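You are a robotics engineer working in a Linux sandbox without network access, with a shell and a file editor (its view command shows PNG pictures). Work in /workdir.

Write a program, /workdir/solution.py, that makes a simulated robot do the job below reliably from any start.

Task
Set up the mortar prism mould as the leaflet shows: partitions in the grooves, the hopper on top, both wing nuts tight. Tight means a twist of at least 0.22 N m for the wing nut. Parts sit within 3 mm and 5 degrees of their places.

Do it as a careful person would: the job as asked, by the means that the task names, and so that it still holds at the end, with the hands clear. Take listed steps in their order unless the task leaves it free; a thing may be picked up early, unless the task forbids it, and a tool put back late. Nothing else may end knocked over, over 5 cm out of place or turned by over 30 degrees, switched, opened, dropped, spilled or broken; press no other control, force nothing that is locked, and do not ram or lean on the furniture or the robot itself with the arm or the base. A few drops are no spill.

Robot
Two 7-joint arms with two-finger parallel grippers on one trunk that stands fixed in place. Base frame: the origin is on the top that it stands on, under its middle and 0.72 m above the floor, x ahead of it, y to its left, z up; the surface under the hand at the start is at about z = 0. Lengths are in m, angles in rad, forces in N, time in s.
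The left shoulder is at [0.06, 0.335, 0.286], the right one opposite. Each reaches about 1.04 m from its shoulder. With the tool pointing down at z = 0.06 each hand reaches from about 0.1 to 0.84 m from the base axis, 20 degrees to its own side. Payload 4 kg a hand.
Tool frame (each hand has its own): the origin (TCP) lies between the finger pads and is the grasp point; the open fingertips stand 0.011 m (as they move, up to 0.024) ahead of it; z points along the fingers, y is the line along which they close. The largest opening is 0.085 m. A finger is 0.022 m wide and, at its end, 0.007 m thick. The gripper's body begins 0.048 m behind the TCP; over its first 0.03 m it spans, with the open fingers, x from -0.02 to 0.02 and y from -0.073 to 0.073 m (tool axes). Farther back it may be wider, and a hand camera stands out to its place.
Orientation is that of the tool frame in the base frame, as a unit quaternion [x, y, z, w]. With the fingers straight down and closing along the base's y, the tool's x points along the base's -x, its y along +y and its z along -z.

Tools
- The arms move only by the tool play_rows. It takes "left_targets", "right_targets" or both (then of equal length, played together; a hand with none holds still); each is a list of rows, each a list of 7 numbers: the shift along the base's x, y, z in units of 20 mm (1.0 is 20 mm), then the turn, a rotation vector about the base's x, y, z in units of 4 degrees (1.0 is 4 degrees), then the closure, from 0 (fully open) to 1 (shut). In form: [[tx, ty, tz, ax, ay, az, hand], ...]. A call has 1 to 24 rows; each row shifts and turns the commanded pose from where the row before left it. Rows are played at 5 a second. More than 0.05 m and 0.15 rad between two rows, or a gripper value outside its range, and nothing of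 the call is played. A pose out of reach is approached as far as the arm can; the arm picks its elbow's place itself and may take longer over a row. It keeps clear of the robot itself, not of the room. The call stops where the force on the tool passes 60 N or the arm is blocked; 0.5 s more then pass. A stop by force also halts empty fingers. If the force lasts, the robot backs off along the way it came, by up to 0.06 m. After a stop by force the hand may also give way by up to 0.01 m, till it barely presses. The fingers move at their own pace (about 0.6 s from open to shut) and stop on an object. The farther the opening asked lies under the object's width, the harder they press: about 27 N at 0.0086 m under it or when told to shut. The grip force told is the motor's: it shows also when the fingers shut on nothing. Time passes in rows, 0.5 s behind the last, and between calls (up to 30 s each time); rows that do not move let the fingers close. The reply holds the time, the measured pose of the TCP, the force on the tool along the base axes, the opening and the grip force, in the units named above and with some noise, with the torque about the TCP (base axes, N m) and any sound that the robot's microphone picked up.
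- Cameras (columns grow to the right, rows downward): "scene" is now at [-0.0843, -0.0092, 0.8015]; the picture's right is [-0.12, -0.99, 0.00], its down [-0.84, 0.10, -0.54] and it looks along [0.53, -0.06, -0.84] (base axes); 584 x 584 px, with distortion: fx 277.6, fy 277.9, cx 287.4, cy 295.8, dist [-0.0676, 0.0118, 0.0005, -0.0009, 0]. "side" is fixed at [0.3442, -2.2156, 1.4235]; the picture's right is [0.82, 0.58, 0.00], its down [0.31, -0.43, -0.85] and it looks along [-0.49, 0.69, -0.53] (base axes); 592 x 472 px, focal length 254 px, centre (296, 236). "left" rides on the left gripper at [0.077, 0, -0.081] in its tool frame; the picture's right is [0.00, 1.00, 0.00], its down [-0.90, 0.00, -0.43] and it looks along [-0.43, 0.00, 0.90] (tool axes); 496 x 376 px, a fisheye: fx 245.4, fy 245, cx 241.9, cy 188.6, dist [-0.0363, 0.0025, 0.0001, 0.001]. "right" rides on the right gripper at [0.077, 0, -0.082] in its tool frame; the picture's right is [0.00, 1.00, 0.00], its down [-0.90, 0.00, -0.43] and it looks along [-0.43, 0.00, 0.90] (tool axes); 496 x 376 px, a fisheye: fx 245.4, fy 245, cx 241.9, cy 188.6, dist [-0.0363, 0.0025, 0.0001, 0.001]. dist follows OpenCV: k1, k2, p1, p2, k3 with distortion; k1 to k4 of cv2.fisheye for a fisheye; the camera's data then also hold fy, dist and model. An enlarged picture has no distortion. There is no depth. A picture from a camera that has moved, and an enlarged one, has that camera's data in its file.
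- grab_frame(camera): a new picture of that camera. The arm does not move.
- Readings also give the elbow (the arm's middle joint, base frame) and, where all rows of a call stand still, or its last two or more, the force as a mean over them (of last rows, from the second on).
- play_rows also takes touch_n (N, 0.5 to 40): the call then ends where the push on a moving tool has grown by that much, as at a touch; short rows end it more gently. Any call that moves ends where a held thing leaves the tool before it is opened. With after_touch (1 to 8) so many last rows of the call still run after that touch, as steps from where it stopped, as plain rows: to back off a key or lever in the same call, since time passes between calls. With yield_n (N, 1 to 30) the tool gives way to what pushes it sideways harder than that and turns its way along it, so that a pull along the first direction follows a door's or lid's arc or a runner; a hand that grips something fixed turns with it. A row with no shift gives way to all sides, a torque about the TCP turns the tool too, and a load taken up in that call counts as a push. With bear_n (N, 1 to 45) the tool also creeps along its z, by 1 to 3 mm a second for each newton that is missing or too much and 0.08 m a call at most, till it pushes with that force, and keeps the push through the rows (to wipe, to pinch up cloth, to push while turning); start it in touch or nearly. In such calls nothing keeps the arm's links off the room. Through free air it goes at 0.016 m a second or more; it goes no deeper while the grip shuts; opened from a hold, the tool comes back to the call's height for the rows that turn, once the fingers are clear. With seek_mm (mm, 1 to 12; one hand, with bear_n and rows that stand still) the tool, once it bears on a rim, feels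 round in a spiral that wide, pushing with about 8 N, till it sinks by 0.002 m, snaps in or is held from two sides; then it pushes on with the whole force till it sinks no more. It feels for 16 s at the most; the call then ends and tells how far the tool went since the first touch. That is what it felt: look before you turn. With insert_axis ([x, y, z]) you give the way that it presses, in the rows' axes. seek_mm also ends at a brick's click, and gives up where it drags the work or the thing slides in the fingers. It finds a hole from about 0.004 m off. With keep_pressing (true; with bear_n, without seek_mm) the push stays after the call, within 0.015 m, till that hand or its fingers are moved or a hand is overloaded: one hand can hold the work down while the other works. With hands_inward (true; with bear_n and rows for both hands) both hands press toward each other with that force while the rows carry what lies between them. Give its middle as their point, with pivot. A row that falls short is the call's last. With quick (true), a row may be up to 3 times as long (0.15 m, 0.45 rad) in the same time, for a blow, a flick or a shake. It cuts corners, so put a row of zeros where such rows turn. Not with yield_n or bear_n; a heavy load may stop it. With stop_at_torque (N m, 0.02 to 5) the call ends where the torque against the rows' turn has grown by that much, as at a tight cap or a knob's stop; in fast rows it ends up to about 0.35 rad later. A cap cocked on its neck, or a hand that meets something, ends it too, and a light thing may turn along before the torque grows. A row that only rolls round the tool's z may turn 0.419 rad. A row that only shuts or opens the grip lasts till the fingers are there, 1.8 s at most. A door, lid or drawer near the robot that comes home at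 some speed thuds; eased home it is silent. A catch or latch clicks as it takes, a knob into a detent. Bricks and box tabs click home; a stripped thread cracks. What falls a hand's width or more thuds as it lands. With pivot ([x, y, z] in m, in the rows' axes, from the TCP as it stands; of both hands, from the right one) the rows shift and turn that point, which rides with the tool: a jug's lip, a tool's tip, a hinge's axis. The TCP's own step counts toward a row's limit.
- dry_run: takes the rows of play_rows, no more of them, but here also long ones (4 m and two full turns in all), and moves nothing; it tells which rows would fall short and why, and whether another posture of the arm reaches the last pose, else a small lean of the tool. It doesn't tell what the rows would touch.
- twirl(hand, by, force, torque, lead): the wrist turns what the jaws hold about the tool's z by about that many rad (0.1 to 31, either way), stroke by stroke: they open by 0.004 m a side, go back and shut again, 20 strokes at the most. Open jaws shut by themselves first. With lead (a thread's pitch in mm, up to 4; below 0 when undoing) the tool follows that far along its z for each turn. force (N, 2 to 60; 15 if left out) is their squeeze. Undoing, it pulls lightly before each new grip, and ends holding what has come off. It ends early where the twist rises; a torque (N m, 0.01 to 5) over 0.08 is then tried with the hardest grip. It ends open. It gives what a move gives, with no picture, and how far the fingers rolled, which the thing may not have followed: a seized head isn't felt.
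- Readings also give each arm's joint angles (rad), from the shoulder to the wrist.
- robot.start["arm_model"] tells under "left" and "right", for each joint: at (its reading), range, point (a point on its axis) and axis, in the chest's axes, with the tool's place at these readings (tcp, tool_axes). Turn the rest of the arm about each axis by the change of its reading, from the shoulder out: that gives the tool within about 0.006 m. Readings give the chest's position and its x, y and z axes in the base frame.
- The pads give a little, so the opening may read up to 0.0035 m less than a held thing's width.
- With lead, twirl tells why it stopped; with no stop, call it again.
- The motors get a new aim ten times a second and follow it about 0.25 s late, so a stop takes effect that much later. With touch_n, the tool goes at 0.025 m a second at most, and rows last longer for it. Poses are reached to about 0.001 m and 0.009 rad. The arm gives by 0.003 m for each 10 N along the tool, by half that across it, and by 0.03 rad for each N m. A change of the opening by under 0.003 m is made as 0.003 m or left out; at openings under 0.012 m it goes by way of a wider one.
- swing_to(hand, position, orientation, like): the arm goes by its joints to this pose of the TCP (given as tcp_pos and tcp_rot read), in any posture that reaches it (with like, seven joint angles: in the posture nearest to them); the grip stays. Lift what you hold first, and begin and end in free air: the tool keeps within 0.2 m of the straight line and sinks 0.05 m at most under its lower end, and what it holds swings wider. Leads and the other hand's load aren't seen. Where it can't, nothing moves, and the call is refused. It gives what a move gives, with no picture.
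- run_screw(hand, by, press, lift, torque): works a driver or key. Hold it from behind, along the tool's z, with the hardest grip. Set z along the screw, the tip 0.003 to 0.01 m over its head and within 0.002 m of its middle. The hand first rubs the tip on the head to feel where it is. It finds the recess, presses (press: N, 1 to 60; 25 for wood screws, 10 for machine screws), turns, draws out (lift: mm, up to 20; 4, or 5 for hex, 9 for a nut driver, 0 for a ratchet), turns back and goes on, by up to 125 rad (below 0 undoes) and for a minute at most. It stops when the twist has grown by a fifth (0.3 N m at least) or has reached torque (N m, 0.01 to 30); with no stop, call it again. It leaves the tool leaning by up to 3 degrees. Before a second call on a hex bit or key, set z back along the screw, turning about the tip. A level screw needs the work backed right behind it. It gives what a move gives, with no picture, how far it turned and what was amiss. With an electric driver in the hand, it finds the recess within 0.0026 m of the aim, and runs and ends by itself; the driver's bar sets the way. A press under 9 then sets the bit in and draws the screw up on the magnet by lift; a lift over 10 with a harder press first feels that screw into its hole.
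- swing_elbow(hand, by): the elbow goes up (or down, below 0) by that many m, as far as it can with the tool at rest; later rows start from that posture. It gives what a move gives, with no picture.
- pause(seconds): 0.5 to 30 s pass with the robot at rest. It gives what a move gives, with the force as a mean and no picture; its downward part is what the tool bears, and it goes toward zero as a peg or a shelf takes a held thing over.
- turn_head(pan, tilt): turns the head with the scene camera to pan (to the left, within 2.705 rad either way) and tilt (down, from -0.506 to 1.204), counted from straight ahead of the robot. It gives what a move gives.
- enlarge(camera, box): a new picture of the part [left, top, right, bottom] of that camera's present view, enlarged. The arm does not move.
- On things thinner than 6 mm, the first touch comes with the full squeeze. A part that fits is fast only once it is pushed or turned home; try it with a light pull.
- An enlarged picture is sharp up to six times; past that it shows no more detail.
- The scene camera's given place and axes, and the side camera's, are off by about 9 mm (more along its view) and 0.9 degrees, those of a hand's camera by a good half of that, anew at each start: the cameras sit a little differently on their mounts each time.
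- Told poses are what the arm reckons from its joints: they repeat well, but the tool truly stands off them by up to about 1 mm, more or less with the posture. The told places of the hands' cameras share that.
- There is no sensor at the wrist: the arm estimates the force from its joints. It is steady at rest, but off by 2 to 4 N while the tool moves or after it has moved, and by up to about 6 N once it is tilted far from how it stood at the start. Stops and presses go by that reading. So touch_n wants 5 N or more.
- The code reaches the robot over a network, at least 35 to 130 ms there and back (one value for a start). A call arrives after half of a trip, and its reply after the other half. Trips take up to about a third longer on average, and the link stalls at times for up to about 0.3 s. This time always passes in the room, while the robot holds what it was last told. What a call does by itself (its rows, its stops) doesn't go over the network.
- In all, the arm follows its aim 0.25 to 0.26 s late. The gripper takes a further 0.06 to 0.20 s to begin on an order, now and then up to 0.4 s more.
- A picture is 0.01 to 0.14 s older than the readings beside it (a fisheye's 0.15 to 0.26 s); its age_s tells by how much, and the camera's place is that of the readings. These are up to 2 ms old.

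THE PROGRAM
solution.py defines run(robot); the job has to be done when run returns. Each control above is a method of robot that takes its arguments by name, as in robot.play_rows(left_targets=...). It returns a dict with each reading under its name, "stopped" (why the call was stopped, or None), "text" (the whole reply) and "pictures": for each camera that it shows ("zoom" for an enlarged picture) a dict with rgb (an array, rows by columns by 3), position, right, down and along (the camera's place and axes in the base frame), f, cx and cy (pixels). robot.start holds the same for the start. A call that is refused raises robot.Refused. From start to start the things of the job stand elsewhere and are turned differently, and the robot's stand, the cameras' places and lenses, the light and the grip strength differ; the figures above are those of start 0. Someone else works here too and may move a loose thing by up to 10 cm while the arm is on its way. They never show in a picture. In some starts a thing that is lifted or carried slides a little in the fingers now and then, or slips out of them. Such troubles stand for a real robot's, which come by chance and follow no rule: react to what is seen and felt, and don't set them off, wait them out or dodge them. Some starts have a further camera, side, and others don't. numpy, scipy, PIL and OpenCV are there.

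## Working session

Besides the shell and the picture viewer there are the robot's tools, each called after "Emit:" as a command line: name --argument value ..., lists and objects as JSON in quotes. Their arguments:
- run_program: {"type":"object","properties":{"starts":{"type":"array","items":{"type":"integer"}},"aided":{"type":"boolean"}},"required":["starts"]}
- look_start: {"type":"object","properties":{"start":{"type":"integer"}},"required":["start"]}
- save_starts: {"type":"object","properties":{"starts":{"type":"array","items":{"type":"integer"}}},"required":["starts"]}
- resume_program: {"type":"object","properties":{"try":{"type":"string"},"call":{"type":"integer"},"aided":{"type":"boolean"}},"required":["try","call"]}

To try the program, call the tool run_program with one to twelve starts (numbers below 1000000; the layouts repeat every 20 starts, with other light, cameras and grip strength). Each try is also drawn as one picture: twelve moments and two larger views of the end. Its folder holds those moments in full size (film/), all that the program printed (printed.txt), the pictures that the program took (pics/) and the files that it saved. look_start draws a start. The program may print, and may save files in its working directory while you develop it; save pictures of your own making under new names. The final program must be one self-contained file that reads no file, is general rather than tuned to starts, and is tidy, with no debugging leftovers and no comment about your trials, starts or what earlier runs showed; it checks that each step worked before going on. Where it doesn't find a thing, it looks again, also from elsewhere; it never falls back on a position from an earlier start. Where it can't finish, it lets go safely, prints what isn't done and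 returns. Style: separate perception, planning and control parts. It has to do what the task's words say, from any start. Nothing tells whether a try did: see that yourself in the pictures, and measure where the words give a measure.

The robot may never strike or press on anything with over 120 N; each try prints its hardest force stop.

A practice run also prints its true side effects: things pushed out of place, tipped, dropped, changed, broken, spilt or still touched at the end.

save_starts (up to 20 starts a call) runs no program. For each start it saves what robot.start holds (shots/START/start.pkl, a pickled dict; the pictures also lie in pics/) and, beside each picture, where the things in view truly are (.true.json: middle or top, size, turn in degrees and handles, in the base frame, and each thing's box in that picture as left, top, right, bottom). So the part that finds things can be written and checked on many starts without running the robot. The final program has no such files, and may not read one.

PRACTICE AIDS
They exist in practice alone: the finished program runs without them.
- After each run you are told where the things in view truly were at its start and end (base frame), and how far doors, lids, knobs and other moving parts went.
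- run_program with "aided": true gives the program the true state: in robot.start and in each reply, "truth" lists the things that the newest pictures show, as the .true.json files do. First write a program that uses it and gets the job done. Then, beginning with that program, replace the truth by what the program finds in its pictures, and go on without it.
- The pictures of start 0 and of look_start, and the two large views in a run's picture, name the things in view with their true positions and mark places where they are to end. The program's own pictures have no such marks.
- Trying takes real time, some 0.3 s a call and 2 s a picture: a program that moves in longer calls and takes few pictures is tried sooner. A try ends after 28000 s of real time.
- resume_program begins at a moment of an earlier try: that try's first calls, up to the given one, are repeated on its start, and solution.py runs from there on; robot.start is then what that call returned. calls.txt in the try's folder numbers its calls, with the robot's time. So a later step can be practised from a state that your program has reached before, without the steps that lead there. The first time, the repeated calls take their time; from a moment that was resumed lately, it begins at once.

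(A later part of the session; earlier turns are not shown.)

```bash
cd /workdir/dev; cat src/w_skills.py
```

```text
# ======================================================================
# Control: handling the parts
# ======================================================================

TOUCH, PUSH = 9, 10
HOVER_HIGH, HOVER_LOW = 0.045, 0.012
THREAD_PITCH, NUT_TRAVEL = 1.25 * MM, 7 * MM
TIGHT = 0.4
SEATED = 2.5 * MM
AIM_OFFSETS = 0.7 * MM * np.array([(0, 0), (0, 0), (1, 0), (-1, 0), (0, 1), (0, -1), (1, 1), (-1, -1), (1, -1), (-1, 1)])


def misfit(kind, part, seat):
    """How far a part is from its seat: in place, and in turn."""
    if kind in (SLEEVE, NUT):
        return distance(part, seat), min(tilt_of(part), np.pi - tilt_of(part))
    return distance(part, seat), min(angle_between(part @ S, seat) for S in symmetries(kind, flips=True))


class Fitter(Cell):
    """Takes parts, lays them down and sets them into the mould."""

    def inspect(self, arm, thing):
        """The thing as the hand's camera shows it from close by."""
        arm.rest(1)
        found = recognise(arm.look(thing.points, margin=25), thing, self.scene.obstacles(thing))
        self.scene.replace(thing, found)
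        if not found:
            raise Lost(f"the {thing.kind.name} is not where it was seen")
        return found

    def line_up(self, plan, choose):
        """Bring the hand before the thing, and plan anew for what it sees there till the plan holds."""
        arm = plan.arm
        self.park(arm.other)
        for _ in range(3):
            arm.set_opening(plan.pick.opening)
            self.go(arm, [backed(plan.pick.tool)], [plan.pick.tool])
            thing = self.inspect(arm, plan.thing)
            plan = choose(thing, [arm]) if thing.kind is plan.thing.kind else None
            if not plan or distance(backed(plan.pick.tool), arm.pose) < 0.015 > angle_between(plan.pick.tool, arm.pose) / 20:
                break
        return plan

    def grasp(self, arm, stance, thing, part, width):
        """Close the jaws on a thing, which they then hold at the pose `part`."""
        arm.set_opening(stance.opening)
        self.go(arm, [backed(stance.tool)], [stance.tool])
        stopped = arm.move(backed(stance.tool, 0.008), 0.008, touch_n=TOUCH) or arm.move(stance.tool, 0.004, touch_n=TOUCH)
        if not stopped:
            arm.set_opening(0)
        if stopped or not -5 * MM < arm.opening - width < 3 * MM:
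            arm.set_opening(stance.opening)
            arm.move(backed(stance.tool))
            raise Lost(f"the jaws did not close on the {thing.kind.name} as planned")
        arm.held = Held(thing.kind, inverse(stance.tool) @ part, width)
        self.scene.replace(thing)

    def take(self, plan):
        arm = plan.arm
        self.grasp(arm, plan.pick, plan.thing, plan.pick.tool @ inverse(plan.grip.tool), plan.grip.width)
        top = lifted(arm.pose)
        if arm.move(lifted(arm.pose, 0.02), 0.005, touch_n=17) or arm.move(top):
            raise Setback(f"the {plan.thing.kind.name} does not come free")

    def refit(self, arm, points=()):
        """Look at the held part, and at further points, and note how the part sits in the jaws.

        A partition shows little but its top edge, so its end under the camera is looked at closely too.
        """
        arm.rest(2)
        kind = arm.held.kind
        views = [arm.look(np.vstack([apply(arm.part, kind.shape.points), *points]))]
        if kind is PARTITION:
            ends = apply(arm.part, lattice([-0.076, 0.076], [0], [-PLATE_HEIGHT / 2, PLATE_HEIGHT / 2]))
            views.append(arm.look(ends[[np.linalg.norm(ends - views[0].eye, axis=1).argmin()]]))
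        fit = fit_held(views, kind, arm.part, self.scene.obstacles())
        if fit.support > 0.4:
            arm.held.in_tool = inverse(arm.pose) @ fit.pose
        return views

    def release(self, arm, opening):
        arm.held = None
        arm.set_opening(opening)
        arm.move(lifted(arm.pose))

    def lay_down(self, arm, goal, opening, result):
        self.go(arm, [arm.tool_for(lifted(goal, HOVER_HIGH))], [arm.tool_for(goal)])
        self.refit(arm)
        if not arm.move(arm.tool_for(lifted(goal, 0.006)), 0.008, touch_n=TOUCH):
            arm.move(arm.tool_for(lifted(goal, -0.001)), 0.002, touch_n=6)
        self.release(arm, opening)
        self.scene.replace(None, result)

    def tip_up(self, plan):
        arm = plan.arm
        self.grasp(arm, plan.pick, plan.thing, plan.thing.pose, NUT_SPAN)
        arm.held = None
        arm.play(plan.arc)
        self.release(arm, plan.pick.opening)
        self.scene.replace(None, plan.result)

    @staticmethod
    def aim(arm, goal):
        """Bring the held part exactly to a pose. Tiny steps get lost, so each correction goes by a detour."""
        tool, points = arm.tool_for(goal), arm.held.kind.shape.points
        above = lifted(tool, 0.004)
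        detour = moved(above @ small_motion([0, 0, 0, 0.02, 0.02, 0.02]), (0.0025, 0.0025, 0.002))
        for _ in range(4):
            arm.play([detour, above, tool])
            if np.abs(apply(arm.part, points) - apply(goal, points))[:, :2].max() < 0.35 * MM:
                break
        say('   aim',_,six(inverse(goal)@arm.part))

    def lower_into(self, arm, slot, goal, offset):
        """Aim by pictures of both the part and the mould, and lower the part. Returns how far it stays too high."""
        kind = slot.kind
        arm.move(arm.tool_for(lifted(goal, slot.depth + HOVER_LOW)))
        views = self.refit(arm, [apply(lifted(goal, by), kind.shape.points) for by in (0, -0.05 * (kind is NUT))])
        frame = fit_mould(views, self.scene, arm.base_frame, kind.shape.solids.at(arm.part))
        goal = frame @ inverse(arm.base_frame) @ goal @ shift(*offset)
        self.aim(arm, lifted(goal, slot.depth + 0.003))

        def press_down():
            arm.move(lifted(arm.pose, goal[2, 3] - arm.part[2, 3] - 0.004), 0.004, touch_n=7)
            return arm.part[2, 3] - goal[2, 3]

        height = press_down()
        if height > SEATED and kind is not PARTITION:
            arm.rest(2, bear_n=PUSH, seek_mm=3)
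            height = press_down()
        elif SEATED < height < 0.012:
            height = press_down()
        return height

    def insert(self, arm, slot, goal):
        goal = arm.base_frame @ inverse(self.scene.base.frame) @ goal
        self.go(arm, [arm.tool_for(lifted(goal, slot.depth + HOVER_HIGH))], [arm.tool_for(goal)])
        self.refit(arm)
        for offset in AIM_OFFSETS:
            height = self.lower_into(arm, slot, goal, offset)
            if height < SEATED:
                return
            arm.move(lifted(arm.pose, slot.depth + HOVER_HIGH - height), 0.01)
            self.refit(arm)
        raise Setback(f"the {slot.kind.name} does not go in")

    def confirm(self, arm, slot, part):
        """Look at a part that was let go in its slot, and note it there if it sits right."""
        scene, kind = self.scene, slot.kind
        arm.rest(1)
        views = [arm.look(apply(part, kind.shape.points), margin=25)]
        frame = fit_mould(views, scene, arm.base_frame, kind.shape.solids.at(part))
        back, others = scene.base.frame @ inverse(frame), scene.mould().solids.at(frame)
        seated = flat_pose(*(inverse(back) @ scene.seat(slot))[:3, 3], yaw_of(part))
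        sigma = [1.5 * MM, 1.5 * MM, MM, 0.01, 0.01, 0.1 if kind is NUT else 0.01]
        fit = max((fit_shape(views, kind.shape, guess, sigma, 0.003, others) for guess in (seated, part)),
                  key=lambda fit: fit.support)
        thing = standing(kind, back @ fit.pose)
        off, turned = misfit(kind, thing.pose, scene.seat(slot))
        if fit.support < 0.4 or off > 2.5 * MM or turned > 4 * DEG:
            scene.replace(None, thing)
            raise Setback(f"the {kind.name} does not sit right")
        slot.thing = thing

    def screw_on(self, arm):
        """Turn the held nut down its stud by half turns till it is tight."""
        start = arm.pose
        for _ in range(24):
            T = arm.pose
            stopped = arm.play([T @ turn(Z, a) for a in np.linspace(0, np.pi, 13)[1:]], bear_n=4, stop_at_torque=0.25)
            say('stroke',arm.pose[:3,3],round(rotation_between(T,arm.pose)[2]/DEG),arm.opening,arm.force,arm.reading('moment'),stopped and stopped[:90]); truth(self.link,'nut')
            if stopped:
                break
            held, arm.held = arm.held, None
            arm.set_opening(NUT_SPAN + 0.012)
            T = pose([*start[:2, 3], arm.pose[2, 3]], start[:3, :3])
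            arm.play([T @ turn(Z, a) for a in np.linspace(np.pi, 0, 9)])
            arm.set_opening(0)
            arm.held = held
        arm.rest(3); say(arm.joints,arm.reading('moment'))
        for k in range(10):
            arm.play([arm.pose@turn(Z,.1)]); arm.rest(3); say('more',arm.pose[:3,3],round(yaw_of(arm.pose)/DEG),arm.opening,arm.force,arm.reading('moment')); truth(self.link,'nut')
            if abs(arm.twist)>0.5: break

    def perform(self, plan):
        if isinstance(plan, Tipping):
            return self.tip_up(plan)
        arm, goal = plan.arm, plan.place.tool @ inverse(plan.grip.tool)
        self.take(plan)
        if not plan.slot:
            return self.lay_down(arm, goal, plan.place.opening, plan.result)
        self.insert(arm, plan.slot, goal)
        if plan.slot.kind is NUT:
            self.screw_on(arm)
            plan.slot.seat = lifted(plan.slot.seat, -NUT_TRAVEL)
        part = arm.part
        self.release(arm, NUT_SPAN + 0.012 if plan.slot.kind is NUT else plan.place.opening)
        self.confirm(arm, plan.slot, part)
```

```bash
cd /workdir/dev; cat src/t_control.py src/y_job.py
```

```text
# ======================================================================
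# Control: one arm with its gripper and camera
# ======================================================================


class Setback(Exception):
    """A step did not go as planned."""


class Lost(Setback):
    """A part is not where it was thought to be."""


class Link:
    """The connection to the robot, with its newest readings."""

    def __init__(self, robot):
        self.robot, self.readings = robot, dict(robot.start)

    def call(self, name, **arguments):
        try:
            reply = getattr(self.robot, name)(**arguments)
        except self.robot.Refused as refusal:
            raise Setback(f"{name} was refused: {refusal}") from None
        self.readings.update(reply)
        return reply


class Held:
    """A part in the jaws: its pose in the tool frame, and the least opening that still holds it."""

    def __init__(self, kind, in_tool, width):
        self.kind, self.in_tool, self.least = kind, in_tool, 0.6 * width - 2 * MM


class Arm:
    def __init__(self, link, side):
        self.link, self.side = link, side
        start = link.robot.start
        chest = pose(start["chest position"], np.array(start["chest axes"]).T)
        self.kinematics = Kinematics(start["arm_model"][side], chest)
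        self.mount = Mount()
        self.lens = View(start["pictures"][side], Mount())
        self.lens_in_tool = inverse(self.pose) @ self.lens.told
        self.closure = 1 - min(self.opening / FULL_OPENING, 1)
        self.held, self.other, self.parked_body, self.base_frame = None, None, None, None

    def reading(self, name):
        return self.link.readings[f"{self.side}_{name}"]

    @property
    def pose(self):
        return pose(self.reading("tcp_pos"), Rotation.from_quat(self.reading("tcp_rot")).as_matrix())

    @property
    def joints(self):
        return np.array(self.reading("joint angles"))

    @property
    def opening(self):
        return float(np.clip(self.reading("opening"), 0, FULL_OPENING))

    @property
    def force(self):
        return np.array(self.reading("ft_force"))

    @property
    def twist(self):
        return self.reading("moment")[2]

    @property
    def part(self):
        """The pose of the held part."""
        return self.pose @ self.held.in_tool

    def tool_for(self, part):
        """The tool pose that brings the held part to that pose."""
        return part @ inverse(self.held.in_tool)

    def rows_to(self, poses):
        rows, last = [], self.pose
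        for T in poses:
            rows.append([*(T[:3, 3] - last[:3, 3]) / 0.02, *rotation_between(last, T) / (4 * DEG), self.closure])
            last = T
        return [[float(v) for v in row] for row in rows]

    def order(self, name, **arguments):
        """One call that moves this arm. Returns why it stopped early, if it did."""
        stopped = self.link.call(name, **arguments)["stopped"]
        if self.held and self.opening < self.held.least:
            name, self.held = self.held.kind.name, None
            raise Lost(f"the {name} slipped out of the jaws")
        return stopped

    def play(self, poses, **options):
        """Lead the tool through the poses. A held part that only shifts in the jaws does not end the move."""
        jolts = 0
        while poses:
            poses = straight(self.pose, poses[0], step=0.048, turn_step=0.145) + poses[1:]
            part, poses = poses[:24], poses[24:]
            stopped = self.order("play_rows", **{f"{self.side}_targets": self.rows_to(part)}, **options)
            if stopped and "left the tool" in stopped and jolts < 5:
                reached = np.argmin([distance(T, self.pose) + 0.1 * angle_between(T, self.pose) for T in part])
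                poses, jolts = part[reached:] + poses, jolts + 1
            elif stopped:
                return stopped
        return None

    def set_opening(self, opening):
        self.closure = float(np.clip(1 - opening / FULL_OPENING, 0, 1))
        self.rest(1)

    def rest(self, rows=2, **options):
        still = [[0.0] * 6 + [self.closure]] * rows
        return self.order("play_rows", **{f"{self.side}_targets": still}, **options)

    def move(self, goal, step=0.03, **options):
        return self.play(straight(self.pose, goal, step=step), **options)

    def follow(self, route):
        stopped = self.play(route.before)
        if route.swing and not stopped:
            T, joints = route.swing
            stopped = self.order("swing_to", hand=self.side, position=T[:3, 3].tolist(), like=joints.tolist(),
                                 orientation=Rotation.from_matrix(T[:3, :3]).as_quat().tolist())
        stopped = stopped or self.play(route.after)
        if stopped:
            raise Setback(f"the {self.side} arm was stopped: {stopped}")

    def links(self):
        """The arm from its foot to its wrist, as spheres."""
        centres, radii, _ = link_spheres(self.kinematics, self.joints[None])
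        x, y, z = self.kinematics.shoulder
        return Spheres(centres[0], radii) + Spheres(lattice([x], [y], np.linspace(0.03, z, 7)), 0.05)

    def hand(self):
        """The hand and what it holds, as spheres in the tool frame."""
        load = self.held.kind.spheres.at(self.held.in_tool) if self.held else Spheres()
        return gripper_spheres(round(self.opening, 3)) + load

    def body(self):
        return self.links() + self.hand().at(self.pose)

    def view(self, picture):
        return View(picture, self.mount, gripper_solids(self.opening).at(self.pose), self.links() + self.other.body())

    def look_around(self):
        """A whole picture from the hand's camera."""
        return self.view(self.link.call("grab_frame", camera=self.side)["pictures"][self.side])

    def look(self, points, margin=8):
        """An enlarged picture of the points from the hand's camera."""
        pixels = self.lens.project(points, self.pose @ self.lens_in_tool @ self.mount.error)
        size = np.array([self.lens.width, self.lens.height])
        pixels = np.clip(pixels, 0, size)
        low, high = pixels.min(axis=0) - margin, pixels.max(axis=0) + margin
        half = np.clip((high - low).max() / 2, 42, 170)
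        middle = np.clip((low + high) / 2, half, size - half)
        frame = [int(v) for v in (*(middle - half), *(middle + half))]
        picture = self.link.call("enlarge", camera=self.side, box=frame)["pictures"]["zoom"]
        return self.view(picture)


# ======================================================================
# The job
# ======================================================================

PATIENCE = 8


class Job:
    """Follows the leaflet step by step, and takes up a step again where it went wrong."""

    def __init__(self, robot):
        self.fitter = Fitter(robot)
        self.scene, self.arms = self.fitter.scene, self.fitter.arms

    def move(self, things, choose):
        plan = choose(things, self.arms)
        if not plan:
            raise Lost("no part can be taken")
        plan = self.fitter.line_up(plan, lambda thing, arms: choose([thing], arms))
        if plan:
            self.fitter.perform(plan)

    def onward(self, things, arms):
        return Planner(self.scene, arms).next_move(things, self.arms)

    def aside(self, things, arms):
        return Planner(self.scene, arms).staging(things[0], self.arms)

    def clear_the_way(self):
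        """Small parts that the finished mould would wall in are first laid where they can be taken."""
        for thing in [thing for thing in self.scene.things if thing.kind in (SLEEVE, NUT)]:
            if not Planner(self.scene.when_due(thing.kind), self.arms).graspable(thing, 2.5):
                self.attempt(lambda: self.move([thing], self.aside))

    def advance(self, kind):
        things = [thing for thing in self.scene.things if thing.kind is kind]
        lying = [thing for thing in things if kind is NUT and thing.rest.name != "upright"]
        self.move(lying or things, self.onward)

    def attempt(self, step):
        try:
            step()
            return True
        except Setback as setback:
            say('SETBACK', repr(setback))
            if STRICT: raise
            if isinstance(setback, Lost):
                self.fitter.survey()
            return False

    def run(self):
        self.fitter.first_look()
        self.fitter.survey()
        self.clear_the_way()
        for kind in PARTS:
            setbacks = 0
            while self.scene.vacant(kind):
                setbacks += not self.attempt(lambda: self.advance(kind))
                if setbacks > PATIENCE:
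                    raise Setback("too many setbacks")
        for arm in self.arms:
            self.fitter.park(arm)


def run(robot):
    Job(robot).run()
```

```bash
cd /workdir/dev; cat src/a_geom.py src/b_solids.py src/d_parts.py
```

```text
import copy
import functools
import itertools

import cv2
import numpy as np
from scipy import ndimage
from scipy.optimize import least_squares
from scipy.spatial.transform import Rotation

# ======================================================================
# Geometry: poses are 4 x 4 matrices, lengths in m, angles in rad
# ======================================================================

MM = 0.001
DEG = np.pi / 180
X, Y, Z = np.eye(3)


def unit(v):
    v = np.asarray(v, float)
    return v / np.maximum(np.linalg.norm(v, axis=-1, keepdims=True), 1e-12)


def wrap(angle, period=2 * np.pi):
    return (angle + period / 2) % period - period / 2


def pose(position=(0, 0, 0), rotation=None):
    T = np.eye(4)
    T[:3, 3] = position
    if rotation is not None:
        T[:3, :3] = rotation
    return T


def shift(x=0.0, y=0.0, z=0.0):
    return pose((x, y, z))


def turn(axis, angle):
    return pose(rotation=Rotation.from_rotvec(unit(axis) * angle).as_matrix())


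def flat_pose(x, y, z, yaw):
    return shift(x, y, z) @ turn(Z, yaw)


def small_motion(six):
    """The pose for a shift and a rotation vector."""
    return pose(six[:3], Rotation.from_rotvec(six[3:6]).as_matrix())


def inverse(T):
    return pose(-T[:3, :3].T @ T[:3, 3], T[:3, :3].T)


def apply(T, points):
    return np.asarray(points, float) @ T[:3, :3].T + T[:3, 3]


def moved(T, by):
    """T shifted along the base axes."""
    return pose(by) @ T


def rotation_between(A, B):
    """The rotation vector, in base axes, that turns pose A into pose B."""
    return Rotation.from_matrix(B[:3, :3] @ A[:3, :3].T).as_rotvec()


def distance(A, B):
    return float(np.linalg.norm(A[:3, 3] - B[:3, 3]))


def angle_between(A, B):
    return float(np.linalg.norm(rotation_between(A, B)))


def blend(A, B, share):
    R = Rotation.from_rotvec(share * rotation_between(A, B)).as_matrix() @ A[:3, :3]
    return pose(A[:3, 3] + share * (B[:3, 3] - A[:3, 3]), R)


def yaw_of(T):
    return float(np.arctan2(T[1, 0], T[0, 0]))


def tilt_of(T):
    """The angle between the pose's z and the vertical."""
    return float(np.arccos(np.clip(T[2, 2], -1, 1)))


# The tool pointing down, with its camera on the side of the base's +x.
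DOWN = turn(X, np.pi)


class Solids:
    """A set of boxes and upright cylinders, each with its own pose."""

    def __init__(self, poses=(), halves=(), rounds=()):
        self.poses = np.array(poses, float).reshape(-1, 4, 4)
        self.halves = np.array(halves, float).reshape(-1, 3)
        self.rounds = np.array(rounds, bool)

    def __add__(self, other):
        return Solids(np.concatenate([self.poses, other.poses]),
                      np.concatenate([self.halves, other.halves]),
                      np.concatenate([self.rounds, other.rounds]))

    def __len__(self):
        return len(self.poses)

    def at(self, T):
        return Solids(T @ self.poses, self.halves, self.rounds)

    def grown(self, by):
        return Solids(self.poses, self.halves + by, self.rounds)

    def only(self, keep):
        return Solids(self.poses[keep], self.halves[keep], self.rounds[keep])

    def corners(self):
        """Sixteen points round each solid, whose hull is the solid."""
        a = np.arange(8) * np.pi / 4 + np.pi / 8
        ring = np.array([(x, y, z) for z in (-1, 1) for x, y in 1.04 * np.stack([np.cos(a), np.sin(a)], axis=1)])
        local = np.where(self.rounds[:, None, None], ring, np.sign(ring)) * self.halves[:, None]
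        return local @ self.poses[:, :3, :3].transpose(0, 2, 1) + self.poses[:, None, :3, 3]

    def _local(self, points):
        return (points[None] - self.poses[:, None, :3, 3]) @ self.poses[:, :3, :3]

    def gaps(self, points):
        """Signed distances, one row for each solid and one column for each point."""
        local = np.abs(self._local(points))
        over = local - self.halves[:, None]
        if self.rounds.any():
            radial = np.hypot(local[self.rounds, :, 0], local[self.rounds, :, 1])
            over[self.rounds, :, 0] = radial - self.halves[self.rounds, :1]
            over[self.rounds, :, 1] = -1.0
        a, b, c = over[..., 0], over[..., 1], over[..., 2]
        outside = np.sqrt(np.maximum(a, 0) ** 2 + np.maximum(b, 0) ** 2 + np.maximum(c, 0) ** 2)
        return outside + np.minimum(np.maximum(np.maximum(a, b), c), 0)

    def hide(self, points, eye):
        """Which points lie behind a solid, seen from the eye."""
        if not len(self):
            return np.zeros(len(points), bool)
        start = self._local(eye[None])
        way = self._local(points) - start
        way = np.where(np.abs(way) < 1e-9, 1e-9, way)
        a, b = (-self.halves[:, None] - start) / way, (self.halves[:, None] - start) / way
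        enter, leave = np.minimum(a, b).max(axis=2), np.maximum(a, b).min(axis=2)
        if self.rounds.any():
            s, w = start[self.rounds, :, :2], way[self.rounds, :, :2]
            square = (w * w).sum(2)
            middle = -(s * w).sum(2) / square
            rest = middle ** 2 - ((s * s).sum(2) - self.halves[self.rounds, :1] ** 2) / square
            half = np.where(rest > 0, np.sqrt(np.abs(rest)), -1.0)
            enter[self.rounds] = np.maximum(enter[self.rounds], middle - half)
            leave[self.rounds] = np.minimum(leave[self.rounds], middle + half)
        return ((enter < leave) & (enter < 1) & (leave > 0)).any(axis=0)


def box(x0, x1, y0, y1, z0, z1):
    low, high = np.sort([[x0, y0, z0], [x1, y1, z1]], axis=0)
    return Solids([pose((low + high) / 2)], [(high - low) / 2], [False])


def cylinder(x, y, radius, z0, z1):
    return Solids([shift(x, y, (z0 + z1) / 2)], [(radius, radius, abs(z1 - z0) / 2)], [True])


def union(solids):
    return sum(solids, Solids())


class Shape:
    """A rigid thing: its solids, and the edges by which it is seen.

    An edge point is a row of place, tangent, outward direction, spread and weight.
    A bevel shows as two lines, which lie by the spread to either side of its points.
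    """

    def __init__(self, solids):
        self.solids, self.rows, self.shafts = solids, np.empty((0, 13)), []

    @property
    def points(self):
        return self.rows[:, :3]

    @staticmethod
    def _rows(points, tangents, outward, weight, spread=0):
        vectors = [np.broadcast_to(v, points.shape) for v in (points, tangents, outward, spread)]
        return np.hstack([*vectors, np.full((len(points), 1), weight)])

    def only(self, keep):
        """This shape with just some of its edge points."""
        shape = copy.copy(self)
        shape.rows = self.rows[keep]
        return shape

    def line(self, a, b, step=3 * MM, weight=1.0, outward=0, spread=0):
        a, b = np.array(a, float), np.array(b, float)
        n = max(3, round(np.linalg.norm(b - a) / step))
        points = a + np.linspace(1, n, n)[:, None] / (n + 1) * (b - a)
        self.rows = np.vstack([self.rows, self._rows(points, unit(b - a), outward, weight, spread)])

    def outline(self, corners, step=3 * MM, weight=1.0):
        """A level polygon, anticlockwise round the material."""
        for a, b in zip(corners, corners[1:] + corners[:1]):
            self.line(a, b, step, weight, np.cross(unit(np.subtract(b, a)), Z))

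    def rectangle(self, x0, x1, y0, y1, z, step=3 * MM, weight=1.0):
        self.outline([(x0, y0, z), (x1, y0, z), (x1, y1, z), (x0, y1, z)], step, weight)

    def circle(self, x, y, radius, z, n=16, weight=1.0, facing=1):
        a = np.arange(n) * 2 * np.pi / n
        out = np.stack([np.cos(a), np.sin(a), 0 * a], axis=1)
        ring = self._rows((x, y, z) + radius * out, np.cross(Z, out), facing * out, weight)
        self.rows = np.vstack([self.rows, ring])

    def hole(self, x, y, radius, z, n=16, weight=1.0):
        self.circle(x, y, radius, z, n, weight, facing=-1)

    def shaft(self, x, y, radius, z0, z1, n=8, weight=1.0):
        """The two outlines of an upright cylinder, which depend on the viewpoint."""
        self.shafts.append((np.array([x, y, 0.0]), radius, np.linspace(z0, z1, n + 2)[1:-1], weight))

    def edges(self, eye):
        """The edge points for an eye in the shape's own frame."""
        rows = [self.rows]
        for foot, radius, heights, weight in self.shafts:
            away = np.hypot(*(eye - foot)[:2])
            if away > 1.5 * radius:
                bearing = np.arctan2(eye[1] - foot[1], eye[0] - foot[0])
                for a in bearing + np.array([-1, 1]) * np.arccos(radius / away):
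                    out = np.array([np.cos(a), np.sin(a), 0])
                    rows.append(self._rows(foot + radius * out + heights[:, None] * Z, Z, out, weight))
        return np.vstack(rows)


class Group:
    """Several shapes that are fitted as one rigid thing."""

    def __init__(self, members):
        self.members = members
        self.solids = union(shape.solids.at(T) for shape, T in members)
        self.points = np.vstack([apply(T, shape.points) for shape, T in members])

    def edges(self, eye):
        placed = []
        for shape, T in self.members:
            rows = shape.edges(apply(inverse(T), eye))
            vectors = rows[:, 3:12].reshape(-1, 3) @ T[:3, :3].T
            placed.append(np.hstack([apply(T, rows[:, :3]), vectors.reshape(-1, 9), rows[:, 12:]]))
        return np.vstack(placed)


# ======================================================================
# The parts of the kit
# ======================================================================

BASE_HALF, BASE_TOP = (0.100, 0.145), 0.012
PIN_X, PIN_Y, PIN_TOP = 0.050, 0.087, 0.0263
STUD_Y, STUD_TOP, COLLAR_TOP = 0.128, 0.095, 0.0512
PLATE_HEIGHT = 0.040
LEAFLET_LEAN = 22 * DEG
GROOVES, GROOVE_WIDTH, GROOVE_DEPTH = (-0.075, -0.025, 0.025, 0.075), 0.0114, 0.0036
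HOPPER_HEIGHT, EAR_THICKNESS = 0.028, 0.006
SLEEVE_HEIGHT, SLEEVE_RADIUS = 0.026, 0.011
HUB_HEIGHT, HUB_RADIUS, NUT_HEIGHT, NUT_SPAN = 0.013, 0.009, 0.025, 0.042
WING = [(0.009, 0.003), (0.0138, 0.0043), (0.021, 0.015), (0.0205, 0.023), (0.0155, 0.025), (0.009, 0.0135)]


def base_shape():
    """The base plate. Origin: on the table under its middle; the studs lie along y."""
    hx, hy = BASE_HALF
    shape = Shape(box(-hx, hx, -hy, hy, 0, BASE_TOP - 0.5 * MM))
    shape.rectangle(-hx + 0.6 * MM, hx - 0.6 * MM, -hy + 0.6 * MM, hy - 0.6 * MM, BASE_TOP, 5 * MM, 0.4)
    for b in (-1, 1):
        y = b * STUD_Y
        shape.solids += cylinder(0, y, 0.008, 0, COLLAR_TOP) + cylinder(0, y, 0.004, 0, STUD_TOP - MM)
        shape.circle(0, y, 0.0031, STUD_TOP, 12)
        shape.circle(0, y, 0.008, COLLAR_TOP, 24)
        shape.shaft(0, y, 0.004, COLLAR_TOP, STUD_TOP, 12)
        shape.shaft(0, y, 0.008, BASE_TOP, COLLAR_TOP, 6, 0.5)
        for a in (-1, 1):
            shape.solids += cylinder(a * PIN_X, b * PIN_Y, 0.003, 0, PIN_TOP - 2 * MM)
            shape.circle(a * PIN_X, b * PIN_Y, 0.0017, PIN_TOP, 12)
            shape.circle(a * 0.085, b * 0.130, 0.00335, 0.0145, 16)
            shape.hole(a * 0.085, b * 0.130, 0.0016, 0.0145, 8)
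    return shape


def end_plate_shape():
    """An end plate. Origin: its middle; x runs along it, z up, and the grooves face +y."""
    hx, hy, hz = half = np.array([0.180, 0.014, PLATE_HEIGHT]) / 2
    corners = [(-hx, hy), (-hx, -hy), (hx, -hy), (hx, hy)]
    solids = box(-hx, hx, -hy, hy - GROOVE_DEPTH, -hz, hz)
    for x in GROOVES[::-1]:
        a, b = x + GROOVE_WIDTH / 2, x - GROOVE_WIDTH / 2
        solids += box(corners[-1][0], a, 0, hy, -hz, hz)
        corners += [(a, hy), (a, hy - GROOVE_DEPTH), (b, hy - GROOVE_DEPTH), (b, hy)]
    shape = Shape(solids + box(corners[-1][0], -hx, 0, hy, -hz, hz))
    for z in (-hz, hz):
        shape.outline([(x, y, z) for x, y in corners], 2.5 * MM)
        for x in (-PIN_X, PIN_X):
            shape.hole(x, 0, 0.0034, z, 20)
    for x, y in corners:
        shape.line((x, y, -hz), (x, y, hz), 5 * MM, 0.6)
    shape.half = half
    return shape


def partition_shape():
    """A partition, with bevelled edges. Origin: its middle; x runs along it, z up."""
    half, bevel = np.array([0.166, 0.010, PLATE_HEIGHT]) / 2, MM
    shape = Shape(Solids([np.eye(4)], [half - bevel / 2], [False]))
    for i, a, b in itertools.product(range(3), (-1, 1), (-1, 1)):
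        along, u, v = np.roll(np.eye(3), -i, axis=0) * [[1], [a], [b]]
        middle, end = (u + v) * (half - bevel / 2), along * (half - bevel)
        shape.line(middle - end, middle + end, min(end.sum() / 4, 3 * MM), 1.0, unit(u + v), (u - v) * bevel / 2)
    shape.half = half
    return shape


def hopper_shape():
    """The hopper. Origin: the middle of its underside; the ears lie along x."""
    top, ear = HOPPER_HEIGHT, EAR_THICKNESS
    shape = Shape(union(box(a * 0.080, a * 0.086, -0.076, 0.076, 0, top)
                        + box(-0.086, 0.086, a * 0.070, a * 0.076, 0, top)
                        + box(-0.086, 0.086, a * 0.022, a * 0.028, 0, top)
                        + box(a * 0.086, a * 0.142, -0.014, 0.014, 0, ear) for a in (-1, 1)))
    shape.rectangle(-0.086, 0.086, -0.076, 0.076, top - 0.3 * MM, 5 * MM)
    for y0, y1 in ((-0.070, -0.028), (-0.022, 0.022), (0.028, 0.070)):
        shape.rectangle(0.080, -0.080, y0, y1, top - 0.3 * MM, 5 * MM)
    for a in (-1, 1):
        for b in (-1, 1):
            shape.line((a * 0.086, b * 0.0138, ear), (a * 0.142, b * 0.0138, ear))
        shape.line((a * 0.1418, -0.014, ear), (a * 0.1418, 0.014, ear))
        shape.hole(a * STUD_Y, 0, 0.005, ear, 20)
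    return shape


def sleeve_shape():
    """A sleeve. Origin: its middle; z is its axis."""
    half = SLEEVE_HEIGHT / 2
    shape = Shape(cylinder(0, 0, SLEEVE_RADIUS, -half, half))
    for z in (-half, half):
        shape.circle(0, 0, SLEEVE_RADIUS - 0.1 * MM, z, 40)
        shape.hole(0, 0, 0.0056, z, 20, 0.5)
    shape.shaft(0, 0, SLEEVE_RADIUS, -half, half, 10)
    return shape


def nut_shape():
    """A wing nut. Origin: the middle of its underside; z is its axis, the wings lie along x."""
    wing = (box(-0.0035, 0.0035, -0.0022, 0.0022, -0.0095, 0.0095).at(shift(0.0145, 0, 0.014) @ turn(Y, 0.54))
            + box(0.016, 0.0205, -0.0022, 0.0022, 0.015, 0.023))
    shape = Shape(cylinder(0, 0, HUB_RADIUS, 0, HUB_HEIGHT) + wing + wing.at(turn(Z, np.pi)))
    for z in (0, HUB_HEIGHT):
        shape.circle(0, 0, HUB_RADIUS - 0.1 * MM, z, 32)
        shape.hole(0, 0, 0.005, z, 20, 0.7)
    shape.shaft(0, 0, HUB_RADIUS, 0, HUB_HEIGHT, 6)
    for a, y in itertools.product((-1, 1), (-0.0017, 0.0017)):
        for (x0, z0), (x1, z1) in zip(WING, WING[1:]):
            shape.line((a * x0, y, z0), (a * x1, y, z1), 1.5 * MM, 0.7)
    return shape


class Rest:
    """One way in which a part lies on the bench.

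    `lay` is the part's pose in a level frame at `height`; the look repeats after the yaw `period`;
    `play` is how far it may be off this way of lying: in height, and in tilt about x and y.
    """

    def __init__(self, name, shape, lay, height, period, play):
        self.name, self.lay, self.height, self.period, self.play = name, lay, height, period, play
        self.shape = Group([(shape, lay)])
        self.lowest = -self.shape.points[:, 2].min()


class Kind:
    """A kind of part: how many there are, its colour, its shape and the ways it can lie."""

    def __init__(self, name, count, colour, shape, rests):
        self.name, self.count, self.colour, self.shape = name, count, colour, shape
        self.rests = [Rest(label, shape, *details) for label, *details in rests]
        self.spheres = covering_spheres(shape.solids, 0.01)


def plate_kind(name, count, shape, faces):
    """`faces` are the quarter turns that lay the plate on a face that looks different."""
    rests = [("upright", np.eye(4), PLATE_HEIGHT / 2 + 3 * MM, len(faces) * np.pi, (5 * MM, 0.02, 0.012))]
    rests += [("flat", turn(X, face * np.pi / 2), shape.half[1] + MM, np.pi, (4 * MM, 0.08, 0.03)) for face in faces]
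    return Kind(name, count, None, shape, rests)


LEVEL = (0.3 * MM, 0.003, 0.003)
ON_SIDE = turn(X, np.pi / 2)
BASE = Kind("base", 1, "red", base_shape(), [("upright", np.eye(4), 0, np.pi, (0.1 * MM, 1e-4, 1e-4))])
END_PLATE = plate_kind("end plate", 2, end_plate_shape(), (1, -1))
PARTITION = plate_kind("partition", 4, partition_shape(), (1,))
HOPPER = Kind("hopper", 1, "green", hopper_shape(), [("upright", np.eye(4), 0, np.pi, (2 * MM, 0.02, 0.01))])
SLEEVE = Kind("sleeve", 2, "black", sleeve_shape(), [
    ("upright", np.eye(4), SLEEVE_HEIGHT / 2, 0, LEVEL), ("lying", ON_SIDE, SLEEVE_RADIUS, np.pi, LEVEL)])
NUT = Kind("wing nut", 2, "gold", nut_shape(), [
    ("upright", shift(0, 0, -0.01), 0.01, np.pi, LEVEL),
    *[("lying", turn(Y, roll) @ ON_SIDE @ shift(0, 0, -0.011), HUB_RADIUS, 2 * np.pi, (0.3 * MM, 0.003, 0.15))
      for roll in (0, -0.3, 0.3)],
    ("on its wings", turn(X, 2.09) @ shift(0, 0, -0.011), 0.0088, 2 * np.pi, (0.5 * MM, 0.03, 0.01))])
PARTS = (END_PLATE, PARTITION, HOPPER, SLEEVE, NUT)
```

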